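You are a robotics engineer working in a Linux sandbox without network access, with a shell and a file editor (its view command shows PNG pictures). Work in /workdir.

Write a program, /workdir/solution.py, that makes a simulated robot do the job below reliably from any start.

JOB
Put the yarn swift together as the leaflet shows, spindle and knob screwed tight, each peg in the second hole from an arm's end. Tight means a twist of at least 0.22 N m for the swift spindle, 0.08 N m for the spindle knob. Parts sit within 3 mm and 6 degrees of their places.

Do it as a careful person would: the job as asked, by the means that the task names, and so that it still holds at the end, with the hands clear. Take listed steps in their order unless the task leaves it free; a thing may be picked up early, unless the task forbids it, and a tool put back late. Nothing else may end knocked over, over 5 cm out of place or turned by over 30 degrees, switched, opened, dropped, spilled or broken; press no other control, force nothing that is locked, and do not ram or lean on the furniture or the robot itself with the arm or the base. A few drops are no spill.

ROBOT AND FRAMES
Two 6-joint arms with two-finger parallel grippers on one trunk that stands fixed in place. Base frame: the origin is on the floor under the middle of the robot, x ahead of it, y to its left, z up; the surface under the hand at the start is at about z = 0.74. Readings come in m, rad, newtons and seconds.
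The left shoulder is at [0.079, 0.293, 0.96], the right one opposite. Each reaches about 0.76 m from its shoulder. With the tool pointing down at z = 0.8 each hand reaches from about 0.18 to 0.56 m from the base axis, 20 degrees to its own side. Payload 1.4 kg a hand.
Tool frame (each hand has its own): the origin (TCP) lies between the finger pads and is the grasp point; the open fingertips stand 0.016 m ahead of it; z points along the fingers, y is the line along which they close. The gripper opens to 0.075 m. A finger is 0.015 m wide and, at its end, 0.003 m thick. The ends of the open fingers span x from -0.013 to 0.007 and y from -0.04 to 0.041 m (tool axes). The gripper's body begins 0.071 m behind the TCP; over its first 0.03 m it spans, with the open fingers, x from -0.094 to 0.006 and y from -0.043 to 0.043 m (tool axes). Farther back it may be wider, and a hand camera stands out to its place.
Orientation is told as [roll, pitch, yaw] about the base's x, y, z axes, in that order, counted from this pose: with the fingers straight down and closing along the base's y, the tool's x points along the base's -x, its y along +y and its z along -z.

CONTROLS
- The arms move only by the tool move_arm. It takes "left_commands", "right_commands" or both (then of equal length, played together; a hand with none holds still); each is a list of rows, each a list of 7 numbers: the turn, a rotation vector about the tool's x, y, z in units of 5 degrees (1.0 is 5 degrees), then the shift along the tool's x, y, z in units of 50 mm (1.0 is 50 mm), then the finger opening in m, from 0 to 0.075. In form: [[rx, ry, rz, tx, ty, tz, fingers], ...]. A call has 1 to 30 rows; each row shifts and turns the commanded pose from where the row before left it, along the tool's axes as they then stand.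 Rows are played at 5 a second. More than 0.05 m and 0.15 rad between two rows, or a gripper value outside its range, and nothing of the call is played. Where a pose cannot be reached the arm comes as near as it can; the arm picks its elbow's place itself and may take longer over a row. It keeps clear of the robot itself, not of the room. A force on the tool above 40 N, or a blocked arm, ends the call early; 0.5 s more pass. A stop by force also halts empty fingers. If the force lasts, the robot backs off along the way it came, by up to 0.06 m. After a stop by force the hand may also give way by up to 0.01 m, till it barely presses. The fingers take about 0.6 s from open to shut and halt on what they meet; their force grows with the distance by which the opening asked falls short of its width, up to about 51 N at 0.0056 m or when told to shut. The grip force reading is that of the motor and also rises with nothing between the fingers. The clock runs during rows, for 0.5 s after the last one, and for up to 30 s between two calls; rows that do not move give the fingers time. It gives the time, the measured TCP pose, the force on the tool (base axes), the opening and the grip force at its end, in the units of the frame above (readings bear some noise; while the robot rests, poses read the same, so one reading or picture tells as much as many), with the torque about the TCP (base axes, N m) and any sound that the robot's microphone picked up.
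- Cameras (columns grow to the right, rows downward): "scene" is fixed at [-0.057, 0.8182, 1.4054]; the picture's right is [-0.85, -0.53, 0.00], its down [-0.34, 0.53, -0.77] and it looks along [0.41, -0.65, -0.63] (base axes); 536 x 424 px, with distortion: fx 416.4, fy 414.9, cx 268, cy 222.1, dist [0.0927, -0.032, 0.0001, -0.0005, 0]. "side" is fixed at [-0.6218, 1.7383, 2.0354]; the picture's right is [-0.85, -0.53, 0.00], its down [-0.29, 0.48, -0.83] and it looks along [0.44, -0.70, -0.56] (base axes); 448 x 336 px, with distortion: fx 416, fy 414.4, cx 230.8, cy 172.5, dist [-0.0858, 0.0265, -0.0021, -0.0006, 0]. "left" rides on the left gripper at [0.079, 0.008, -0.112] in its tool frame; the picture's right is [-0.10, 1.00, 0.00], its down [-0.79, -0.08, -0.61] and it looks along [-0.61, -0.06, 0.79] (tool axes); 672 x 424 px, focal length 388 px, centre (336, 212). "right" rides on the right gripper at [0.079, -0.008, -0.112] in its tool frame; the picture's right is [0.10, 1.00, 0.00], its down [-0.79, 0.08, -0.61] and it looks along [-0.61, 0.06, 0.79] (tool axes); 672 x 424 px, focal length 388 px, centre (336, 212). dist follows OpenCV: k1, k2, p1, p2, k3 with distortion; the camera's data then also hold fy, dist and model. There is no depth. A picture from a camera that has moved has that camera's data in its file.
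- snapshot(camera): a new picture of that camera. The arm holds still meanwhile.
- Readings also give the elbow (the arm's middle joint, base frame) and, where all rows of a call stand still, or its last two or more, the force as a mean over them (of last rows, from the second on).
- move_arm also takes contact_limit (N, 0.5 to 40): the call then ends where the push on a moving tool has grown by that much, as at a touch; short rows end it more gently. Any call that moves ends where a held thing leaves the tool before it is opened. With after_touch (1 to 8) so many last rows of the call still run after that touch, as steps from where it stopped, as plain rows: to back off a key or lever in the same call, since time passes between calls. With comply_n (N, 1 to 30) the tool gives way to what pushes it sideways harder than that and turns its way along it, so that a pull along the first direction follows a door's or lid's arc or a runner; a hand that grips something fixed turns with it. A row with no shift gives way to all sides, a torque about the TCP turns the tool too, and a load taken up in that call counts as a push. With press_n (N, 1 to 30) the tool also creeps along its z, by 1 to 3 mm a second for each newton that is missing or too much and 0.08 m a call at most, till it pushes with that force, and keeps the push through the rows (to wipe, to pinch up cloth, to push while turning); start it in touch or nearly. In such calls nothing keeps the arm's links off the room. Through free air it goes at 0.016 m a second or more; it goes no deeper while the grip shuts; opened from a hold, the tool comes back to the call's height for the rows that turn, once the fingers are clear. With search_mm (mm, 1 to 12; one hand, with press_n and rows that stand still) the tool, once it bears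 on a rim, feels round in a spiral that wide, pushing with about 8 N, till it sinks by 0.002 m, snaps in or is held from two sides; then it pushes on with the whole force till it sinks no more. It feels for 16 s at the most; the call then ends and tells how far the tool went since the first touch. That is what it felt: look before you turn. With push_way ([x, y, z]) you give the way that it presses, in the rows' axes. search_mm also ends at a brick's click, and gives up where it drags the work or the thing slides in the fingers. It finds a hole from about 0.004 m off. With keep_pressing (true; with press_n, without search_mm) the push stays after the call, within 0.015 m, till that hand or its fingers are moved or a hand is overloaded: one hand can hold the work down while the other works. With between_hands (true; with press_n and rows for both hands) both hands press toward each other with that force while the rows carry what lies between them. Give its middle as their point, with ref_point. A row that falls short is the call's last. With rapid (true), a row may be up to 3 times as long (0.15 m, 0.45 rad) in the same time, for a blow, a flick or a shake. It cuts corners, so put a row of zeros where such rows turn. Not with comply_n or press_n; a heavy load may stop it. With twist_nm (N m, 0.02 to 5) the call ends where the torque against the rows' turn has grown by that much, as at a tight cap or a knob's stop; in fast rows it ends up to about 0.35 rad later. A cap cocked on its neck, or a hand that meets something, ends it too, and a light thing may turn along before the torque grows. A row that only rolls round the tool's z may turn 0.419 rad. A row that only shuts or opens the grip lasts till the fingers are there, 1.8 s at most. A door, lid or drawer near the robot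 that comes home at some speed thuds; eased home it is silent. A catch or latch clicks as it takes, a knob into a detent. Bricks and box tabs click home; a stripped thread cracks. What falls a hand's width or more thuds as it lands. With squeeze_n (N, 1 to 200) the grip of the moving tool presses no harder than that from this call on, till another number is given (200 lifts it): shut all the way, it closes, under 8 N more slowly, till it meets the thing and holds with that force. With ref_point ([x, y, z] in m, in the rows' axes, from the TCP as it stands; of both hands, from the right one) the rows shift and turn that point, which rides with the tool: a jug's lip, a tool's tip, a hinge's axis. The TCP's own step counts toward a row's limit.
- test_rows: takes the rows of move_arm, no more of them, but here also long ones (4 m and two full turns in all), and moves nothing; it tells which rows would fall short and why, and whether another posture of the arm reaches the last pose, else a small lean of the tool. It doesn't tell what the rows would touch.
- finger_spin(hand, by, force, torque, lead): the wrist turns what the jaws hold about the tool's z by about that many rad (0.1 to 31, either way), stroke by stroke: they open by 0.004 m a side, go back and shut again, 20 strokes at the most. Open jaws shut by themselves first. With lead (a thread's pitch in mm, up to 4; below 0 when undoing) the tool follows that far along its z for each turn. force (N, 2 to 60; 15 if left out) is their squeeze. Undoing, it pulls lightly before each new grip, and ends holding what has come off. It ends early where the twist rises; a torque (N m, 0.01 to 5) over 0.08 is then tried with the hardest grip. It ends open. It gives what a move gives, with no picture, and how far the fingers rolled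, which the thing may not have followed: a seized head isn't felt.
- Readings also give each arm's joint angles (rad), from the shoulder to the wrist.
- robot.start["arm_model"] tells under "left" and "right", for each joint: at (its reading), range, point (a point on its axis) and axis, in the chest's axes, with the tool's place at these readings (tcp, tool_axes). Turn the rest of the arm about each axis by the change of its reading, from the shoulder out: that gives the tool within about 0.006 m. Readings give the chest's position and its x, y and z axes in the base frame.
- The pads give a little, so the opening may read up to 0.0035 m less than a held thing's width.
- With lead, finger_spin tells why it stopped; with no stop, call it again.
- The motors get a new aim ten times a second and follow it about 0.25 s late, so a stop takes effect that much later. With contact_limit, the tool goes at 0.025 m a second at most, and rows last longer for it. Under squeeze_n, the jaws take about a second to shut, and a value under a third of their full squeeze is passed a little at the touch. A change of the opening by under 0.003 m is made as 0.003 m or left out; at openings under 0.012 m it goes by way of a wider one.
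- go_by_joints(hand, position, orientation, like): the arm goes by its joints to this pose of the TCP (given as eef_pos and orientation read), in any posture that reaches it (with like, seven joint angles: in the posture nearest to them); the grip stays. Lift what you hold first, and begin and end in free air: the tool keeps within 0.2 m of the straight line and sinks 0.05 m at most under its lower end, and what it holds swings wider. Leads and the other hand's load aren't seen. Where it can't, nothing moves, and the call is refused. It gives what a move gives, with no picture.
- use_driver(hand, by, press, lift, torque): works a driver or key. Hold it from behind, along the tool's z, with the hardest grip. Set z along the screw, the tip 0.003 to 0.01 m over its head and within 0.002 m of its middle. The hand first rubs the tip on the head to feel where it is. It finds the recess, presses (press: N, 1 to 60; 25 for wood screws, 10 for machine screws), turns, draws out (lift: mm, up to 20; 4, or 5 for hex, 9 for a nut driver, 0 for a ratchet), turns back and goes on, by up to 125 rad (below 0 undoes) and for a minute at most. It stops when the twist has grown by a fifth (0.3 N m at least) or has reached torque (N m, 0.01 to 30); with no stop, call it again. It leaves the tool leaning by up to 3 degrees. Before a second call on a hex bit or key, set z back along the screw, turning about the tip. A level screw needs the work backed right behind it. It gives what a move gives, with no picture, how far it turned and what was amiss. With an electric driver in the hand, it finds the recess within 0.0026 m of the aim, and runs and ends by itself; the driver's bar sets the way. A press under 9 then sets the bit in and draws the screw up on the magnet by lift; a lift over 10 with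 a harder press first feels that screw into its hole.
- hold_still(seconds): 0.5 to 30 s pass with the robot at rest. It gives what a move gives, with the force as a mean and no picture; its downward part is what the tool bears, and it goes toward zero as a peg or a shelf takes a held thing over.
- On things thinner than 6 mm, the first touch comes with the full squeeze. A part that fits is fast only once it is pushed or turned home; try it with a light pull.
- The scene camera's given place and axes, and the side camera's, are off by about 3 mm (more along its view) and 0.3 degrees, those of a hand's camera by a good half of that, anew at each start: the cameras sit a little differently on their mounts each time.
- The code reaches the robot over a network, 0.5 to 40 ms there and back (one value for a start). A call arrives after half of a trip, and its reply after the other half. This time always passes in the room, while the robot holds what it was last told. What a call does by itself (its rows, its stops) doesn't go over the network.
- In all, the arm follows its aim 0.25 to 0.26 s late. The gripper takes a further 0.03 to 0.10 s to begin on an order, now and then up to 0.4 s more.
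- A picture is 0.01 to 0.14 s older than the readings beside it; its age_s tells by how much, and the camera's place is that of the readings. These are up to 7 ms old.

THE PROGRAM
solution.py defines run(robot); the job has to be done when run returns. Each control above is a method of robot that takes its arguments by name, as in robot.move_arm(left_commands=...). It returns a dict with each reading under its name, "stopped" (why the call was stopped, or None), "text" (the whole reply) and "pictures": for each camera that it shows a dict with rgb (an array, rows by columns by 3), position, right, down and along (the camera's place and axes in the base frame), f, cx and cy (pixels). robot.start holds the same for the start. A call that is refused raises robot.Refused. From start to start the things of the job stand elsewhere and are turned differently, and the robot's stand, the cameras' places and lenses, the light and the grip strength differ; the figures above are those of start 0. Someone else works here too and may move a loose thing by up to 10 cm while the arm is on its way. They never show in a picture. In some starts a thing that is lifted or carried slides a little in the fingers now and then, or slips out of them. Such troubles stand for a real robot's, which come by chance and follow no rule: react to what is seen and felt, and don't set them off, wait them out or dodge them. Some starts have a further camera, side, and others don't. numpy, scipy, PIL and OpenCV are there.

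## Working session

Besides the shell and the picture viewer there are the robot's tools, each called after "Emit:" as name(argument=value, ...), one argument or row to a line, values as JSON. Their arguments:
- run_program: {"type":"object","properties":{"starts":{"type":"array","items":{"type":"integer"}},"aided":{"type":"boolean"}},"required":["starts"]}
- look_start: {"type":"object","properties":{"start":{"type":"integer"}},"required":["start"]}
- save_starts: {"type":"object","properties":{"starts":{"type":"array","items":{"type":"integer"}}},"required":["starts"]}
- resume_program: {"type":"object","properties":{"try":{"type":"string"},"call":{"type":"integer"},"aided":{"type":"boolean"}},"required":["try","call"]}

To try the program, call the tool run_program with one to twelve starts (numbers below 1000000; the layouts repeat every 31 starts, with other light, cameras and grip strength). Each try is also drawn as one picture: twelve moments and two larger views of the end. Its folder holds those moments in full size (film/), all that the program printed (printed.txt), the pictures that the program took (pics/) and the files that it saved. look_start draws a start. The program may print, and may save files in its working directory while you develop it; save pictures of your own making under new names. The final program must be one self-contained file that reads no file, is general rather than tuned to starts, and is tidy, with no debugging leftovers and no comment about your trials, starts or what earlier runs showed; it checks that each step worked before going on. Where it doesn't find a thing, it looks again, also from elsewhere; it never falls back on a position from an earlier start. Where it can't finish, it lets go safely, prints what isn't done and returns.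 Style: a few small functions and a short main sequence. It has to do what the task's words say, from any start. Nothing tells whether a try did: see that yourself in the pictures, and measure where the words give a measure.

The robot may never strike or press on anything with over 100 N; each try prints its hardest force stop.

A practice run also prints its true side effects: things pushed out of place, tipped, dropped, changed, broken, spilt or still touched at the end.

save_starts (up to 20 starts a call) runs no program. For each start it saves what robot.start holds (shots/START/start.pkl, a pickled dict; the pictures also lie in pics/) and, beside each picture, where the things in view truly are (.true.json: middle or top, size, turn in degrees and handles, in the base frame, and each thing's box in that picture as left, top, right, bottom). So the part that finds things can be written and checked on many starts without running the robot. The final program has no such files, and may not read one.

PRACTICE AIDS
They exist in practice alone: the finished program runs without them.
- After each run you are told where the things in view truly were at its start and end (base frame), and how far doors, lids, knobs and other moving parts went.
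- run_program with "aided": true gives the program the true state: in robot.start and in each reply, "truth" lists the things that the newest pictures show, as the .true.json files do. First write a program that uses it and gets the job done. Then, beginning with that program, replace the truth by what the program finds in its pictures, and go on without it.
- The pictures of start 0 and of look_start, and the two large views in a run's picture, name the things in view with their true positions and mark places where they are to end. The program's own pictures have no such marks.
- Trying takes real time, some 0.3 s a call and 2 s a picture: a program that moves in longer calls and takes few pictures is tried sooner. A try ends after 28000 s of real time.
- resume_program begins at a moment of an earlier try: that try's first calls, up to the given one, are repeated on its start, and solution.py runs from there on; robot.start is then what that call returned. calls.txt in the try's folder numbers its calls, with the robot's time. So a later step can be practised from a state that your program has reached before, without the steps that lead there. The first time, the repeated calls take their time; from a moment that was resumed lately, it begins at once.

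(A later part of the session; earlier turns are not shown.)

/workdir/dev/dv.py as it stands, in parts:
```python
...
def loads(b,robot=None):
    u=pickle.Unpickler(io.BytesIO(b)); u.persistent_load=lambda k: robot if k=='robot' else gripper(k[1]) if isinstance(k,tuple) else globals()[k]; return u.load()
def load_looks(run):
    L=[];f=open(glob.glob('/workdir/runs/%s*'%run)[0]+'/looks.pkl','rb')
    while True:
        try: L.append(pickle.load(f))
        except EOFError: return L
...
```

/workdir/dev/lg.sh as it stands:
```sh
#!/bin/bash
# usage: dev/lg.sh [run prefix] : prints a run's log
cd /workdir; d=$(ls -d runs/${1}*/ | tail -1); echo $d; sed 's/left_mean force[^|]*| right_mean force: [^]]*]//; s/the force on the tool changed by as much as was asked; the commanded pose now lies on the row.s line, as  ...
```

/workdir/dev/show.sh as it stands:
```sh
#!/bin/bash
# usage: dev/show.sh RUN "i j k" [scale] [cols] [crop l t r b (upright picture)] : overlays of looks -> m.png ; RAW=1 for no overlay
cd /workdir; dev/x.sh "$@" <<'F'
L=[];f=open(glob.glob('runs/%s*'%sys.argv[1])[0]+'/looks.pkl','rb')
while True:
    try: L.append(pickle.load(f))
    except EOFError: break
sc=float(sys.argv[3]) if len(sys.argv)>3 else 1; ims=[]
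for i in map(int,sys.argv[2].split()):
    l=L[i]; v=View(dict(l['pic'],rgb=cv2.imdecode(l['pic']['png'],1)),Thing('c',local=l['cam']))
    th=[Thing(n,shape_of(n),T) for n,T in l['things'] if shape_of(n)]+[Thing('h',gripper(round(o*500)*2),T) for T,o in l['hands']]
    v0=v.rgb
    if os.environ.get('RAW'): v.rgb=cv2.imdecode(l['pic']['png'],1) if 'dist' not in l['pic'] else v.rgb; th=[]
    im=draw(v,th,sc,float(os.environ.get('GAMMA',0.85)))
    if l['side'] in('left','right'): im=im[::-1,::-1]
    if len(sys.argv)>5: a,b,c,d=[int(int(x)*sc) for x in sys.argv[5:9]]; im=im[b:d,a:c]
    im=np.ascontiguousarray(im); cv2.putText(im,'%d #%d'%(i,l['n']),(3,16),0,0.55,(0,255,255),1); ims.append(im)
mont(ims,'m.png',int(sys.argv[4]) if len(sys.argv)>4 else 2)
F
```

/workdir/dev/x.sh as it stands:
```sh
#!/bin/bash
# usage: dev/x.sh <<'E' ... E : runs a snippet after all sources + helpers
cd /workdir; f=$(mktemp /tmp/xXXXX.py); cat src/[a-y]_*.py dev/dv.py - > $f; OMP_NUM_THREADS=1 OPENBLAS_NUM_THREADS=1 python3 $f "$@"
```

```bash
cd /workdir; for s in 18 49; do dev/lg.sh 012_start$s 230 | sed -n '/checkpoint feet/,$p'; done; cat runs/012_start7/calls.txt | sed -n 84,100p | cut -c1-400
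```

```text
== checkpoint feet call 38
PLAN spindle 4.0 right [ 0.   -0.5   0.03  0.01  0.  ]
   #39 49.2s l 30r  [0.3022,0.4912,0.9175] F [1.4,1.0,-0.5] M [0.0,0.03,-0.02] g 0.0577 0 
   #40 52.1s l 12r  [0.171,0.5566,0.9505] F [-0.4,1.5,-0.1] M [-0.01,-0.04,-0.01] g 0.0577 0 
   #41 59.3s r 30r  [0.4699,-0.3166,0.9176] F [-1.0,-0.7,-0.6] M [0.04,0.03,0.01] g 0.0272 0 
   #42 63.6s r 19r  [0.4473,-0.0106,0.8157] F [-1.4,-1.4,1.2] M [0.03,0.01,0.02] g 0.0272 0 
 look 15 right 
   #44 64.8s r 3r  [0.4568,-0.0168,0.7701] F [-0.3,1.4,-0.4] M [0.0,0.0,0.01] g 0.0272 0 
 look 16 right 
   #46 65.6s r 1r  [0.4566,-0.0188,0.765] F [-1.1,-3.5,0.4] M [-0.04,-0.02,0.02] g 0.0272 0 
   #47 66.4s r 1r  [0.4568,-0.0187,0.7651] F [-1.1,-0.5,1.0] M [0.03,0.12,0.06] g 0.0272 0 
   #48 67.1s r 1r  [0.457,-0.0187,0.7646] F [-0.4,-1.0,1.2] M [0.04,0.06,0.0] g 0.0068 58 
   #49 68.4s r 4r  [0.4547,-0.0213,0.79] F [-0.1,0.3,-1.6] M [0.01,0.0,0.01] g 0.0068 58 
 look 17 right 
   #51 75.5s r 27r  [0.3757,0.0783,0.859] F [0.1,-1.6,0.9] M [0.0,0.02,-0.02] g 0.0068 58 
 look 18 right 
   #53 76.3s r 1r  [0.3758,0.0793,0.8447] F [-0.1,0.7,-0.1] M [-0.04,0.05,0.03] g 0.0068 58 
 look 19 right 
   #55 77.0s r 1r  [0.3761,0.0793,0.8434] F [-0.6,0.2,-0.3] M [-0.04,0.02,0.01] g 0.0068 58 
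>> spindle hover 0 off [0.7 0.3 3.4] tilt [ 0.1 -0.3]  true [0.388,0.079,0.814] y160 est-true [-4.1  0.3 -1.5]
   #56 78.2s r 3r  [0.3773,0.081,0.8382] F [-0.9,-0.2,1.5] M [-0.03,0.03,0.04] g 0.0068 58 
 look 20 right 
>> spindle pressed off [ 2.5  2.9 -1.7] tilt [ 0.8 -0.8]  true [0.39,0.081,0.809] y160 est-true [-4.7  0.3 -1.7]
   #58 79.0s r 1r  [0.3765,0.078,0.8393] F [-0.3,0.8,-1.2] M [0.03,0.0,0.03] g 0.0068 58 
   #59 79.9s r 2r  [0.3747,0.0889,0.8473] F [-0.1,-3.0,-0.6] M [-0.02,0.07,0.06] g 0.0068 58 
 look 21 right 
   #61 80.7s r 1r  [0.3762,0.0907,0.8434] F [-1.1,-2.1,-0.6] M [0.04,0.0,-0.02] g 0.0068 58 
   #62 81.4s r 1r  [0.3766,0.0903,0.8432] F [-0.1,0.8,0.6] M [-0.02,-0.02,-0.01] g 0.0068 58 
   #63 82.1s r 1r  [0.3752,0.0886,0.8411] F [0.0,-1.9,-0.4] M [0.0,0.01,0.05] g 0.0068 58 
>> spindle hover 9 off [-0.7 -3.2  2.2] tilt [-9.6  0. ]  true [0.387,0.084,0.811] y160 est-true [-4.2 -0.7 -0.4]
   #64 84.5s r 9r  [0.3771,0.0813,0.8382] F [-0.3,0.5,2.0] M [-0.1,0.01,-0.01] g 0.0068 58 
 look 22 right 
>> spindle pressed off [ 3.5  1.1 -1.5] tilt [-0.8 -1.7]  true [0.388,0.082,0.809] y160 est-true [-2.4 -1.3 -1.5]
   #66 85.2s r 1r  [0.3744,0.0781,0.8398] F [0.6,0.3,-1.4] M [-0.03,-0.03,-0.03] g 0.0068 59 
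   #67 86.0s r 1r  [0.375,0.0798,0.8437] F [-0.1,0.6,-1.3] M [0.03,0.0,0.01] g 0.0068 58 
 look 23 right 
   #69 86.8s r 1r  [0.3749,0.0796,0.8442] F [-0.2,0.7,-0.3] M [0.01,0.0,-0.02] g 0.0068 58 
   #70 87.5s r 1r  [0.3752,0.0793,0.8449] F [-0.6,-1.2,-0.9] M [0.01,0.06,0.04] g 0.0068 58 
   #71 88.2s r 1r  [0.3764,0.0787,0.8442] F [-0.1,-0.2,0.1] M [-0.04,0.05,0.02] g 0.0068 58 
>> spindle hover 0 off [ 1.  -0.2  4.2] tilt [ 0.2 -0.3]  true [0.388,0.08,0.815] y160 est-true [-3.8 -1.3 -1.7]
   #72 89.3s r 3r  [0.3787,0.0811,0.8383] F [-0.7,-0.2,1.3] M [-0.01,0.05,-0.02] g 0.0068 58 
 look 24 right 
>> spindle pressed off [ 4.   3.1 -1.6] tilt [ 0.9 -0.8]  true [0.389,0.083,0.809] y160 est-true [-2.3 -1.5 -1.6]
   #74 90.1s r 1r  [0.3769,0.0773,0.8395] F [-1.0,-1.5,-2.3] M [0.03,0.01,-0.01] g 0.0068 58 
   #75 91.0s r 2r  [0.3779,0.0899,0.8507] F [-1.0,-2.5,-1.3] M [0.06,0.01,0.05] g 0.0068 58 
 look 25 right 
   #77 91.8s r 1r  [0.3757,0.0897,0.8429] F [0.2,0.8,0.0] M [-0.01,0.03,0.05] g 0.0068 58 
>> spindle hover 9 off [-0.5 -1.5  3.9] tilt [-9.1  0.2]  true [0.388,0.085,0.813] y160 est-true [-4.8 -0.3 -0.7]
   #78 94.2s r 9r  [0.3781,0.0822,0.8387] F [0.0,1.3,1.3] M [-0.04,0.01,-0.04] g 0.0068 58 
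 look 26 right 
>> spindle pressed off [ 4.1  3.  -1.1] tilt [-0.  -1.4]  true [0.389,0.084,0.809] y160 est-true [-2.6 -2.  -1.1]
   #80 94.9s r 1r  [0.3755,0.078,0.8415] F [-0.2,-0.9,0.0] M [0.01,-0.05,-0.02] g 0.0068 58 
   #81 96.2s r 3r  [0.3733,0.0764,0.8516] F [-0.4,0.1,-0.6] M [-0.01,-0.01,0.02] g 0.0068 58 
 look 27 right 
   #83 97.0s r 1r  [0.3769,0.0812,0.8537] F [-0.2,0.1,-0.2] M [-0.06,0.0,-0.02] g 0.0068 58 
 look 28 right 
   #85 97.8s r 1r  [0.3761,0.0794,0.8413] F [-0.8,0.6,1.2] M [-0.05,0.01,-0.03] g 0.0068 58 
   #86 98.5s r 1r  [0.376,0.0797,0.8416] F [0.2,0.1,-1.0] M [-0.02,-0.05,-0.03] g 0.0068 58 
   #87 99.2s r 1r  [0.3761,0.0781,0.8402] F [0.3,0.6,0.2] M [-0.03,0.0,0.04] g 0.0068 58 
>> spindle hover 0 off [ 0.3 -1.1  0.2] tilt [-0.1 -0. ]  true [0.386,0.08,0.81] y160 est-true [-2.3 -2.  -0.8]
   #88 100.2s r 2r  [0.3764,0.0798,0.8387] F [0.1,-1.3,1.9] M [0.01,0.04,0.05] g 0.0068 58 
 look 29 right 
>> spindle pressed off [ 1.1  1.4 -1.2] tilt [ 0.5 -0.4]  true [0.387,0.082,0.809] y161 est-true [-2.8 -2.  -1.2]
   #90 101.0s r 1r  [0.3751,0.0766,0.8395] F [0.6,2.2,-1.6] M [0.05,0.0,0.0] g 0.0068 58 
   #91 102.1s r 2r  [0.3776,0.0912,0.8492] F [0.6,2.2,0.2] M [0.02,-0.01,-0.01] g 0.0068 58 
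 look 30 right 
   #93 102.9s r 1r  [0.3769,0.0896,0.8444] F [-0.5,-0.6,0.7] M [0.03,0.01,0.03] g 0.0068 58 
   #94 103.6s r 1r  [0.3753,0.0904,0.8426] F [1.1,0.6,-0.3] M [0.01,0.03,0.02] g 0.0068 58 
   #95 104.3s r 1r  [0.3756,0.0899,0.8412] F [-0.2,0.7,-0.4] M [0.01,0.02,-0.03] g 0.0068 58 
>> spindle hover 9 off [-0.4 -1.1  2.1] tilt [-9.   0.1]  true [0.387,0.086,0.811] y161 est-true [-3.9 -1.  -0.4]
   #96 106.7s r 9r  [0.3774,0.081,0.8385] F [-1.1,1.0,2.6] M [-0.03,0.04,-0.01] g 0.0068 58 
 look 31 right 
>> spindle pressed off [ 4.2  1.2 -1.2] tilt [-0.5 -2. ]  true [0.388,0.082,0.809] y160 est-true [-2.  -1.4 -1.2]
   #98 107.5s r 1r  [0.3754,0.0777,0.839] F [-0.6,0.4,0.4] M [0.01,-0.01,-0.03] g 0.0068 58 
   #99 108.2s r 1r  [0.3749,0.0793,0.8454] F [0.6,0.2,-0.4] M [0.01,-0.03,0.01] g 0.0068 58 
 look 32 right 
   #101 109.0s r 1r  [0.3751,0.0787,0.8446] F [-1.5,-2.2,0.1] M [-0.02,-0.02,-0.03] g 0.0068 58 
   #102 109.7s r 1r  [0.3752,0.0793,0.8443] F [0.2,-0.1,-0.7] M [0.0,0.06,-0.02] g 0.0068 58 
   #103 110.4s r 1r  [0.3758,0.079,0.8417] F [-1.1,-1.2,0.4] M [-0.02,0.02,-0.01] g 0.0068 58 
>> spindle hover 0 off [-0.3 -0.2  1.7] tilt [-0.1  0.2]  true [0.386,0.08,0.812] y160 est-true [-2.7 -1.1 -1.3]
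   #104 111.5s r 3r  [0.3781,0.0807,0.839] F [0.4,1.6,-0.2] M [-0.02,0.03,0.0] g 0.0068 58 
 look 33 right 
>> spindle pressed off [ 2.8  2.1 -0.9] tilt [ 0.4 -0.4]  true [0.388,0.083,0.809] y160 est-true [-2.1 -2.2 -0.9]
   #106 112.3s r 1r  [0.3754,0.0797,0.839] F [-0.4,0.3,0.1] M [0.03,0.01,-0.02] g 0.0068 58 
   #107 113.3s r 2r  [0.3796,0.087,0.8502] F [-1.2,-2.5,-1.6] M [0.02,-0.02,-0.01] g 0.0068 58 
 look 34 right 
   #109 114.0s r 1r  [0.3754,0.0897,0.8417] F [-0.2,-0.7,-1.1] M [0.01,-0.02,0.01] g 0.0068 58 
>> spindle hover 9 off [-0.5 -1.5  2.7] tilt [-9.2  0.1]  true [0.387,0.085,0.812] y161 est-true [-4.  -0.3 -0.9]
   #110 116.4s r 9r  [0.3773,0.0825,0.8387] F [-0.7,0.8,3.1] M [-0.11,0.13,-0.02] g 0.0068 58 
 look 35 right 
>> spindle pressed off [ 3.5  2.5 -1.1] tilt [-0.6 -1.6]  true [0.388,0.084,0.809] y160 est-true [-2.3 -2.  -1.1]
   #112 117.2s r 1r  [0.3739,0.0798,0.8403] F [0.3,0.8,-1.5] M [-0.01,-0.06,-0.03] g 0.0068 58 
   #113 118.4s r 1r  [0.3732,0.0812,0.8424] F [0.0,-0.7,0.3] M [-0.01,0.03,-0.03] g 0.0208 0 
   #114 119.5s r 3r  [0.3514,0.083,0.8743] F [1.1,1.4,-0.7] M [0.06,-0.02,0.02] g 0.0208 0 
 look 36 right 
>> spindle left off [-2.2  1.2 22.5] tilt [-1.5 -0.9]  
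TROUBLE not in
== checkpoint trouble call 115
== checkpoint feet call 40
PLAN spindle 4.0 right [ 0.   -0.5   0.03  0.01  0.  ]
   #41 52.9s l 30r  [0.3006,0.4909,0.9165] F [-1.2,-1.3,-1.2] M [0.03,-0.01,0.01] g 0.0578 0 
   #42 55.8s l 12r  [0.1696,0.5566,0.949] F [0.6,1.4,0.9] M [-0.03,-0.01,-0.01] g 0.0578 0 
   #43 63.0s r 30r  [0.4693,-0.3155,0.9207] F [-2.6,-0.9,-0.3] M [0.07,-0.03,-0.01] g 0.0281 0 
   #44 67.4s r 19r  [0.4465,-0.0128,0.8154] F [-0.4,0.1,1.1] M [0.01,0.03,0.0] g 0.0281 0 
 look 15 right 
   #46 68.7s r 3r  [0.455,-0.0139,0.7696] F [-1.2,-1.2,1.3] M [-0.04,0.03,0.02] g 0.0281 0 
 look 16 right 
   #48 69.5s r 1r  [0.4578,-0.0185,0.7652] F [-0.9,0.9,2.0] M [0.01,0.18,-0.07] g 0.0281 0 
   #49 70.3s r 1r  [0.4571,-0.0175,0.765] F [-1.5,-1.6,1.5] M [0.07,0.17,0.02] g 0.0281 0 
   #50 71.6s r 1r  [0.458,-0.0184,0.7647] F [-0.9,-0.7,1.5] M [0.04,0.11,0.04] g 0.0068 58 
   #51 72.9s r 4r  [0.4567,-0.0213,0.7889] F [1.7,1.0,-0.7] M [0.05,0.01,0.06] g 0.0068 58 
 look 17 right 
   #53 79.7s r 27r  [0.3762,0.0778,0.8586] F [0.7,0.7,-0.1] M [-0.02,-0.02,0.02] g 0.0068 58 
 look 18 right 
   #55 80.7s r 2r  [0.3755,0.0876,0.8412] F [-0.3,-3.3,1.3] M [0.05,0.0,-0.05] g 0.0068 58 
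 look 19 right 
   #57 81.6s r 1r  [0.3775,0.09,0.8404] F [0.5,-0.5,-0.5] M [0.01,-0.01,0.0] g 0.0068 58 
   #58 82.3s r 1r  [0.3784,0.0894,0.8412] F [-0.4,1.2,-1.1] M [-0.01,-0.02,0.0] g 0.0068 58 
   #59 83.1s r 1r  [0.3771,0.09,0.8408] F [-0.8,-0.2,-1.0] M [0.0,0.01,0.0] g 0.0068 58 
>> spindle hover 9 off [ 0.1 -1.   2.5] tilt [-9.2  0.1]  true [0.39,0.086,0.812] y162 est-true [-5.3 -1.  -1. ]
   #60 85.5s r 9r  [0.3782,0.0827,0.8373] F [-0.4,1.4,2.2] M [-0.06,0.07,0.02] g 0.0068 58 
 look 20 right 
>> spindle pressed off [ 3.2  3.1 -1.7] tilt [-0.5 -1.4]  true [0.39,0.084,0.809] y162 est-true [-3.4 -1.7 -1.7]
   #62 86.3s r 1r  [0.3758,0.0799,0.8403] F [0.9,1.7,-2.1] M [0.0,-0.05,-0.03] g 0.0068 58 
   #63 87.2s r 1r  [0.3767,0.0809,0.8463] F [-0.1,-1.8,0.1] M [0.03,-0.02,0.03] g 0.0068 58 
 look 21 right 
   #65 88.0s r 1r  [0.3767,0.0795,0.8439] F [-0.9,-0.6,0.7] M [-0.02,0.02,0.0] g 0.0068 58 
   #66 88.8s r 1r  [0.3772,0.0777,0.8435] F [-0.7,-2.0,-0.4] M [0.05,0.0,0.01] g 0.0068 58 
   #67 89.5s r 1r  [0.3765,0.0783,0.8419] F [0.4,-1.3,0.2] M [-0.01,0.02,0.01] g 0.0068 58 
>> spindle hover 0 off [-0.5 -0.9  2.6] tilt [-0.1  0.1]  true [0.388,0.079,0.813] y162 est-true [-3.9 -0.9 -1.3]
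   #68 90.7s r 3r  [0.3779,0.0801,0.8374] F [-1.1,-2.4,1.3] M [-0.03,0.05,-0.01] g 0.0068 58 
 look 22 right 
>> spindle pressed off [ 1.4  1.4 -1.8] tilt [ 0.2 -0.3]  true [0.389,0.081,0.809] y162 est-true [-3.3 -0.9 -1.8]
   #70 91.5s r 1r  [0.3765,0.0794,0.8379] F [-1.0,-1.7,-0.8] M [0.01,-0.01,0.05] g 0.0068 58 
   #71 92.5s r 2r  [0.3776,0.0888,0.8479] F [-0.5,-2.7,-0.4] M [0.03,0.01,0.01] g 0.0068 58 
 look 23 right 
   #73 93.3s r 1r  [0.3776,0.0892,0.8419] F [-0.1,-1.1,-0.2] M [0.0,0.03,0.04] g 0.0068 58 
>> spindle hover 9 off [ 0.5 -1.6  3.6] tilt [-9.1  0.2]  true [0.39,0.085,0.813] y163 est-true [-4.8 -0.7 -1. ]
   #74 95.7s r 9r  [0.3788,0.0807,0.8374] F [-0.9,0.5,1.5] M [-0.06,0.02,0.02] g 0.0068 58 
 look 24 right 
>> spindle pressed off [ 4.4  1.  -1.6] tilt [-0.5 -1.8]  true [0.39,0.082,0.809] y162 est-true [-2.5 -1.8 -1.6]
   #76 96.5s r 1r  [0.3764,0.0777,0.84] F [0.7,1.1,-0.8] M [0.0,0.0,-0.02] g 0.0068 58 
   #77 97.3s r 1r  [0.3768,0.0804,0.8451] F [0.1,1.4,-1.0] M [0.01,0.01,-0.02] g 0.0068 58 
 look 25 right 
   #79 98.1s r 1r  [0.3742,0.0788,0.8423] F [0.2,-2.5,0.0] M [0.02,-0.01,0.02] g 0.0068 58 
   #80 98.9s r 1r  [0.3763,0.0777,0.8431] F [0.5,0.2,0.5] M [0.0,0.05,-0.01] g 0.0068 58 
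   #81 99.7s r 1r  [0.3773,0.079,0.8443] F [-0.7,-1.2,0.0] M [0.02,0.06,0.03] g 0.0068 58 
>> spindle hover 0 off [0.6 0.2 5.1] tilt [ 0.1 -0.1]  true [0.389,0.08,0.816] y162 est-true [-3.9 -1.1 -1.9]
   #82 101.0s r 4r  [0.3797,0.0804,0.8378] F [-0.8,1.3,-0.7] M [-0.04,-0.01,-0.02] g 0.0068 58 
 look 26 right 
>> spindle pressed off [ 3.4  2.  -1.4] tilt [ 0.5 -0.4]  true [0.39,0.082,0.809] y162 est-true [-2.4 -1.5 -1.4]
   #84 101.8s r 1r  [0.3777,0.0776,0.8388] F [0.3,-0.3,-0.5] M [-0.02,0.01,0.01] g 0.0068 58 
   #85 103.2s r 3r  [0.3751,0.0752,0.8499] F [-0.8,0.4,-0.5] M [0.04,0.02,0.01] g 0.0068 58 
 look 27 right 
   #87 104.2s r 1r  [0.3775,0.0905,0.8493] F [-1.4,-3.3,-0.1] M [0.05,0.05,0.02] g 0.0068 58 
 look 28 right 
   #89 105.1s r 1r  [0.377,0.0888,0.8417] F [0.3,1.1,-0.3] M [0.03,0.03,0.01] g 0.0068 58 
>> spindle hover 9 off [-0.1 -2.1  3.4] tilt [-9.1  0.2]  true [0.389,0.085,0.813] y162 est-true [-4.4 -1.1 -1.2]
   #90 107.5s r 9r  [0.3796,0.0826,0.8371] F [-0.9,0.4,2.7] M [0.0,0.09,-0.01] g 0.0068 58 
 look 29 right 
>> spindle pressed off [ 4.7  2.9 -1.9] tilt [-0.5 -1.5]  true [0.391,0.083,0.809] y162 est-true [-2.9 -0.9 -1.9]
   #92 108.3s r 1r  [0.3762,0.0777,0.8391] F [0.3,0.7,-0.5] M [0.03,-0.02,-0.03] g 0.0068 58 
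   #93 109.0s r 1r  [0.3764,0.082,0.8467] F [0.9,1.7,-0.2] M [-0.06,0.0,0.01] g 0.0068 58 
 look 30 right 
   #95 109.9s r 1r  [0.3762,0.0804,0.8441] F [0.1,2.1,-1.8] M [-0.01,0.03,-0.02] g 0.0068 58 
   #96 110.7s r 1r  [0.3766,0.0787,0.8433] F [0.3,-1.0,-0.1] M [0.0,0.01,0.04] g 0.0068 58 
   #97 111.4s r 1r  [0.3769,0.0777,0.8411] F [-0.4,0.3,-0.7] M [0.01,0.02,0.01] g 0.0068 59 
>> spindle hover 0 off [-0.1 -1.3  1.8] tilt [-0.   0.2]  true [0.387,0.079,0.813] y162 est-true [-2.5 -1.4 -2.2]
   #98 112.6s r 3r  [0.3789,0.0812,0.8372] F [-0.2,0.5,1.6] M [-0.06,0.04,0.01] g 0.0068 58 
 look 31 right 
>> spindle pressed off [ 3.1  3.2 -1.9] tilt [ 0.8 -0.8]  true [0.391,0.082,0.809] y162 est-true [-4.  -0.5 -1.9]
   #100 113.4s r 1r  [0.3787,0.0772,0.8385] F [1.2,2.1,-1.9] M [0.02,0.03,0.0] g 0.0068 58 
   #101 114.4s r 2r  [0.3781,0.0889,0.8492] F [-0.3,-2.0,-0.7] M [0.0,0.0,0.0] g 0.0068 58 
 look 32 right 
   #103 115.2s r 1r  [0.3768,0.0893,0.8398] F [-0.7,-2.9,1.3] M [0.04,0.05,0.03] g 0.0068 58 
   #104 116.1s r 1r  [0.3781,0.0904,0.8409] F [0.7,2.9,-1.0] M [0.0,-0.03,-0.04] g 0.0068 58 
   #105 116.8s r 1r  [0.3765,0.0895,0.8395] F [0.9,1.2,0.2] M [0.0,0.02,0.03] g 0.0068 58 
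>> spindle hover 9 off [-0.4 -1.7  1.3] tilt [-9.4  0. ]  true [0.389,0.085,0.81] y163 est-true [-4.8 -0.6 -0.3]
   #106 119.0s r 8r  [0.377,0.0805,0.8371] F [-2.2,-1.3,4.0] M [-0.02,0.07,0.02] g 0.0068 58 
 look 33 right 
>> spindle pressed off [ 2.1  1.  -1.9] tilt [-0.4 -1.4]  true [0.388,0.082,0.809] y162 est-true [-2.5 -1.9 -1.9]
   #108 119.9s r 1r  [0.3742,0.0773,0.841] F [-0.3,0.2,-1.6] M [0.01,0.0,0.0] g 0.0068 58 
   #109 120.6s r 1r  [0.377,0.0789,0.8442] F [0.1,0.4,-0.3] M [-0.01,-0.01,-0.01] g 0.0068 58 
 look 34 right 
   #111 121.5s r 1r  [0.377,0.0791,0.8441] F [-0.6,1.0,-0.5] M [-0.03,-0.01,-0.06] g 0.0068 58 
   #112 122.2s r 1r  [0.3774,0.0792,0.8439] F [-1.4,-2.6,-0.1] M [0.04,0.0,0.0] g 0.0068 58 
   #113 123.0s r 1r  [0.3766,0.0795,0.8428] F [0.3,0.0,-0.7] M [0.01,0.01,0.01] g 0.0068 58 
>> spindle hover 0 off [-0.1  0.8  3.6] tilt [ 0.2 -0.1]  true [0.389,0.08,0.814] y162 est-true [-4.6 -0.5 -1.4]
   #114 124.1s r 3r  [0.3773,0.0812,0.8375] F [0.5,-0.1,0.1] M [-0.04,0.02,-0.01] g 0.0068 58 
 look 35 right 
>> spindle pressed off [ 1.   3.1 -1.7] tilt [ 0.7 -0.4]  true [0.39,0.082,0.809] y162 est-true [-4.8 -0.6 -1.7]
   #116 125.0s r 1r  [0.3747,0.078,0.8386] F [0.0,-0.5,-1.7] M [0.02,0.03,0.07] g 0.0068 58 
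   #117 126.2s r 1r  [0.3752,0.0788,0.8393] F [-0.5,-1.1,-0.2] M [0.01,0.01,0.02] g 0.0209 0 
   #118 127.6s r 4r  [0.3524,0.0801,0.8724] F [0.2,-0.4,-0.7] M [-0.02,0.01,0.07] g 0.0209 0 
 look 36 right 
>> spindle left off [-1.6 -0.3 20.1] tilt [-0.3 -0.1]  true [0.303,0.074,0.757] y156 est-true [79.9  4.5 52.1]
TROUBLE not in
== checkpoint trouble call 119
84 123.3 s move_arm
85 123.3 s snapshot
86 124.5 s move_arm
87 206.0 s finger_spin
88 206.7 s go_by_joints
89 206.7 s snapshot
90 276.6 s finger_spin
91 277.3 s go_by_joints
92 277.3 s snapshot
93 352.9 s finger_spin
94 353.6 s go_by_joints
95 353.6 s snapshot
96 436.7 s finger_spin
97 437.4 s go_by_joints
98 437.4 s snapshot
99 441.4 s move_arm
100 441.4 s snapshot
```

View /workdir/runs/012_start17/film.png

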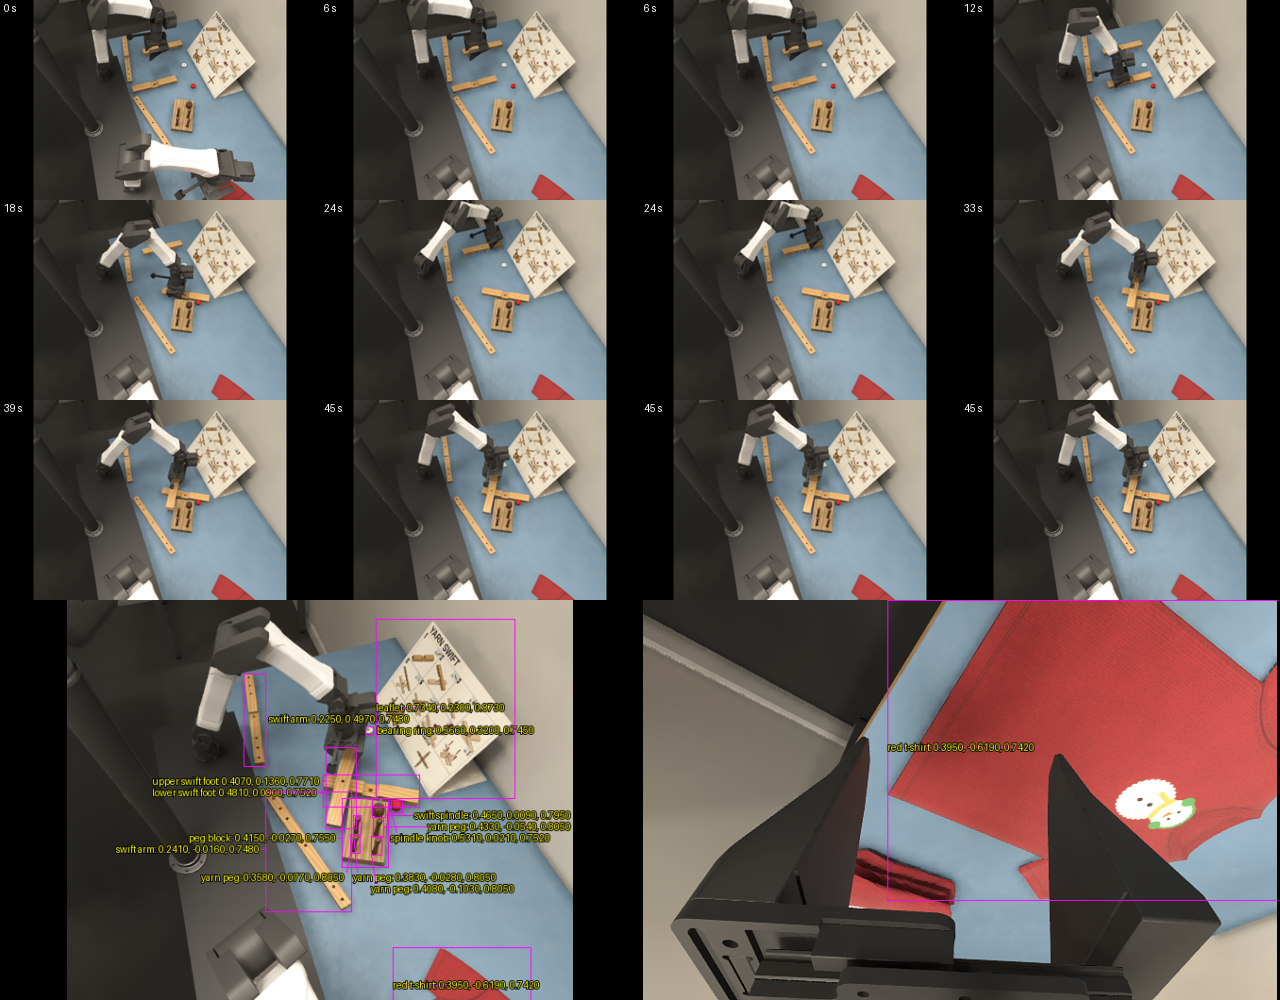

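```bash
cd /workdir; dev/lg.sh 012_start17 200 | sed -n '1,/PLAN upper/p'; dev/show.sh 012_start7 "23 25 28 29 30 33" 1 2
```

```text
runs/012_start17/
 look 0 left 
 look 1 right 
site [0.4  0.14 0.75] 150.0
PLAN lower foot 0.6 left [0.   0.15 0.   0.04 0.  ]
   #3 6.1s r 11r  [0.1684,-0.5593,0.9502] F [0.0,0.2,0.6] M [0.01,0.03,0.02] g 0.0750 0 
   #4 8.9s l 9r  [0.3286,0.2313,0.8132] F [0.2,0.8,0.1] M [-0.02,0.01,0.01] g 0.0640 0 
 look 2 left 
   #6 10.1s l 3r  [0.3305,0.2304,0.766] F [-2.1,0.4,1.4] M [0.02,0.03,-0.04] g 0.0640 0 
 look 3 left 
   #8 10.9s l 1r  [0.3309,0.2313,0.7615] F [-1.4,0.3,0.9] M [0.02,-0.04,0.03] g 0.0640 0 
   #9 12.1s l 1r  [0.331,0.2316,0.7613] F [-0.3,0.2,0.5] M [-0.01,-0.2,0.04] g 0.0438 54 
   #10 13.4s l 4r  [0.3234,0.2342,0.791] F [-0.2,-0.5,-2.3] M [0.01,0.16,0.02] g 0.0438 54 
 look 4 left 
   #12 15.5s l 6r  [0.387,0.1444,0.7795] F [-0.7,0.1,-1.5] M [0.09,0.13,0.06] g 0.0438 54 
 look 5 left 
   #14 16.9s l 4r  [0.395,0.1406,0.7625] F [-0.1,0.9,0.5] M [0.06,0.04,-0.01] g 0.0438 53 
   #15 18.1s l 1r  [0.3989,0.1389,0.7642] F [-0.4,-0.7,0.1] M [0.03,0.04,-0.01] g 0.0578 0 
   #16 19.5s l 4r  [0.4009,0.1385,0.8124] F [0.5,-0.6,0.6] M [-0.04,-0.04,0.0] g 0.0578 0 
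 look 6 left 
PLAN upper foot 1.6 left [3.14 0.3  0.05 0.04 0.  ]
```

View /workdir/m.png

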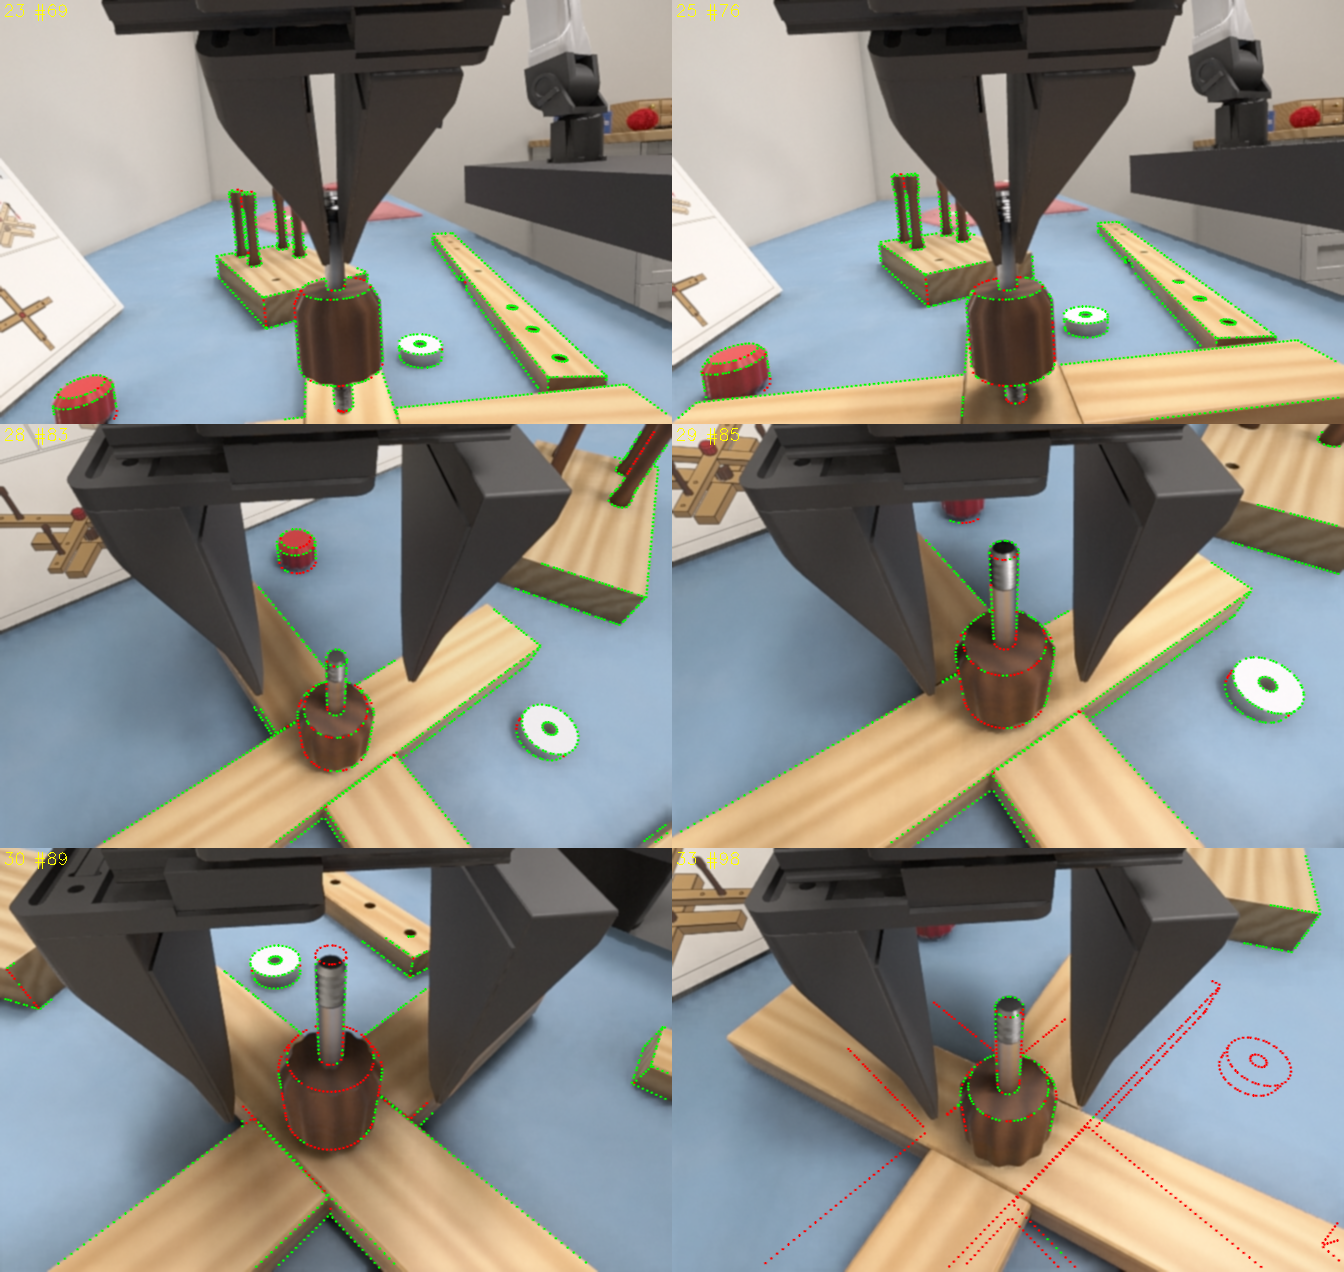

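```bash
cd /workdir; cp -r src bak/src_0830; dev/x.sh <<'E'
for run in ('012_start17','012_start12','012_start18','012_start7'):
    for l in load_looks(run)[:2]:
        B=loads(l['state']); h=[h for h in B.hands if h.name==l['side']][0]
        print(run,h.name,(h.camera.local[:3,3]*1000).round(1))
E
RAW=1 dev/show.sh 012_start7 "29 30 33 25" 3 2 230 80 440 330
```

```text
012_start17 left [  79.9    8.9 -111.4]
012_start17 right [  77.9   -8.4 -114. ]
012_start12 left [  79.3    8.  -116.4]
012_start12 right [  81.5   -8.7 -113.5]
012_start18 left [  79.9    9.4 -111.9]
012_start18 right [  81.4   -8.  -114.9]
012_start7 left [  77.9    7.3 -110. ]
012_start7 right [  77.4   -8.2 -110.8]
```

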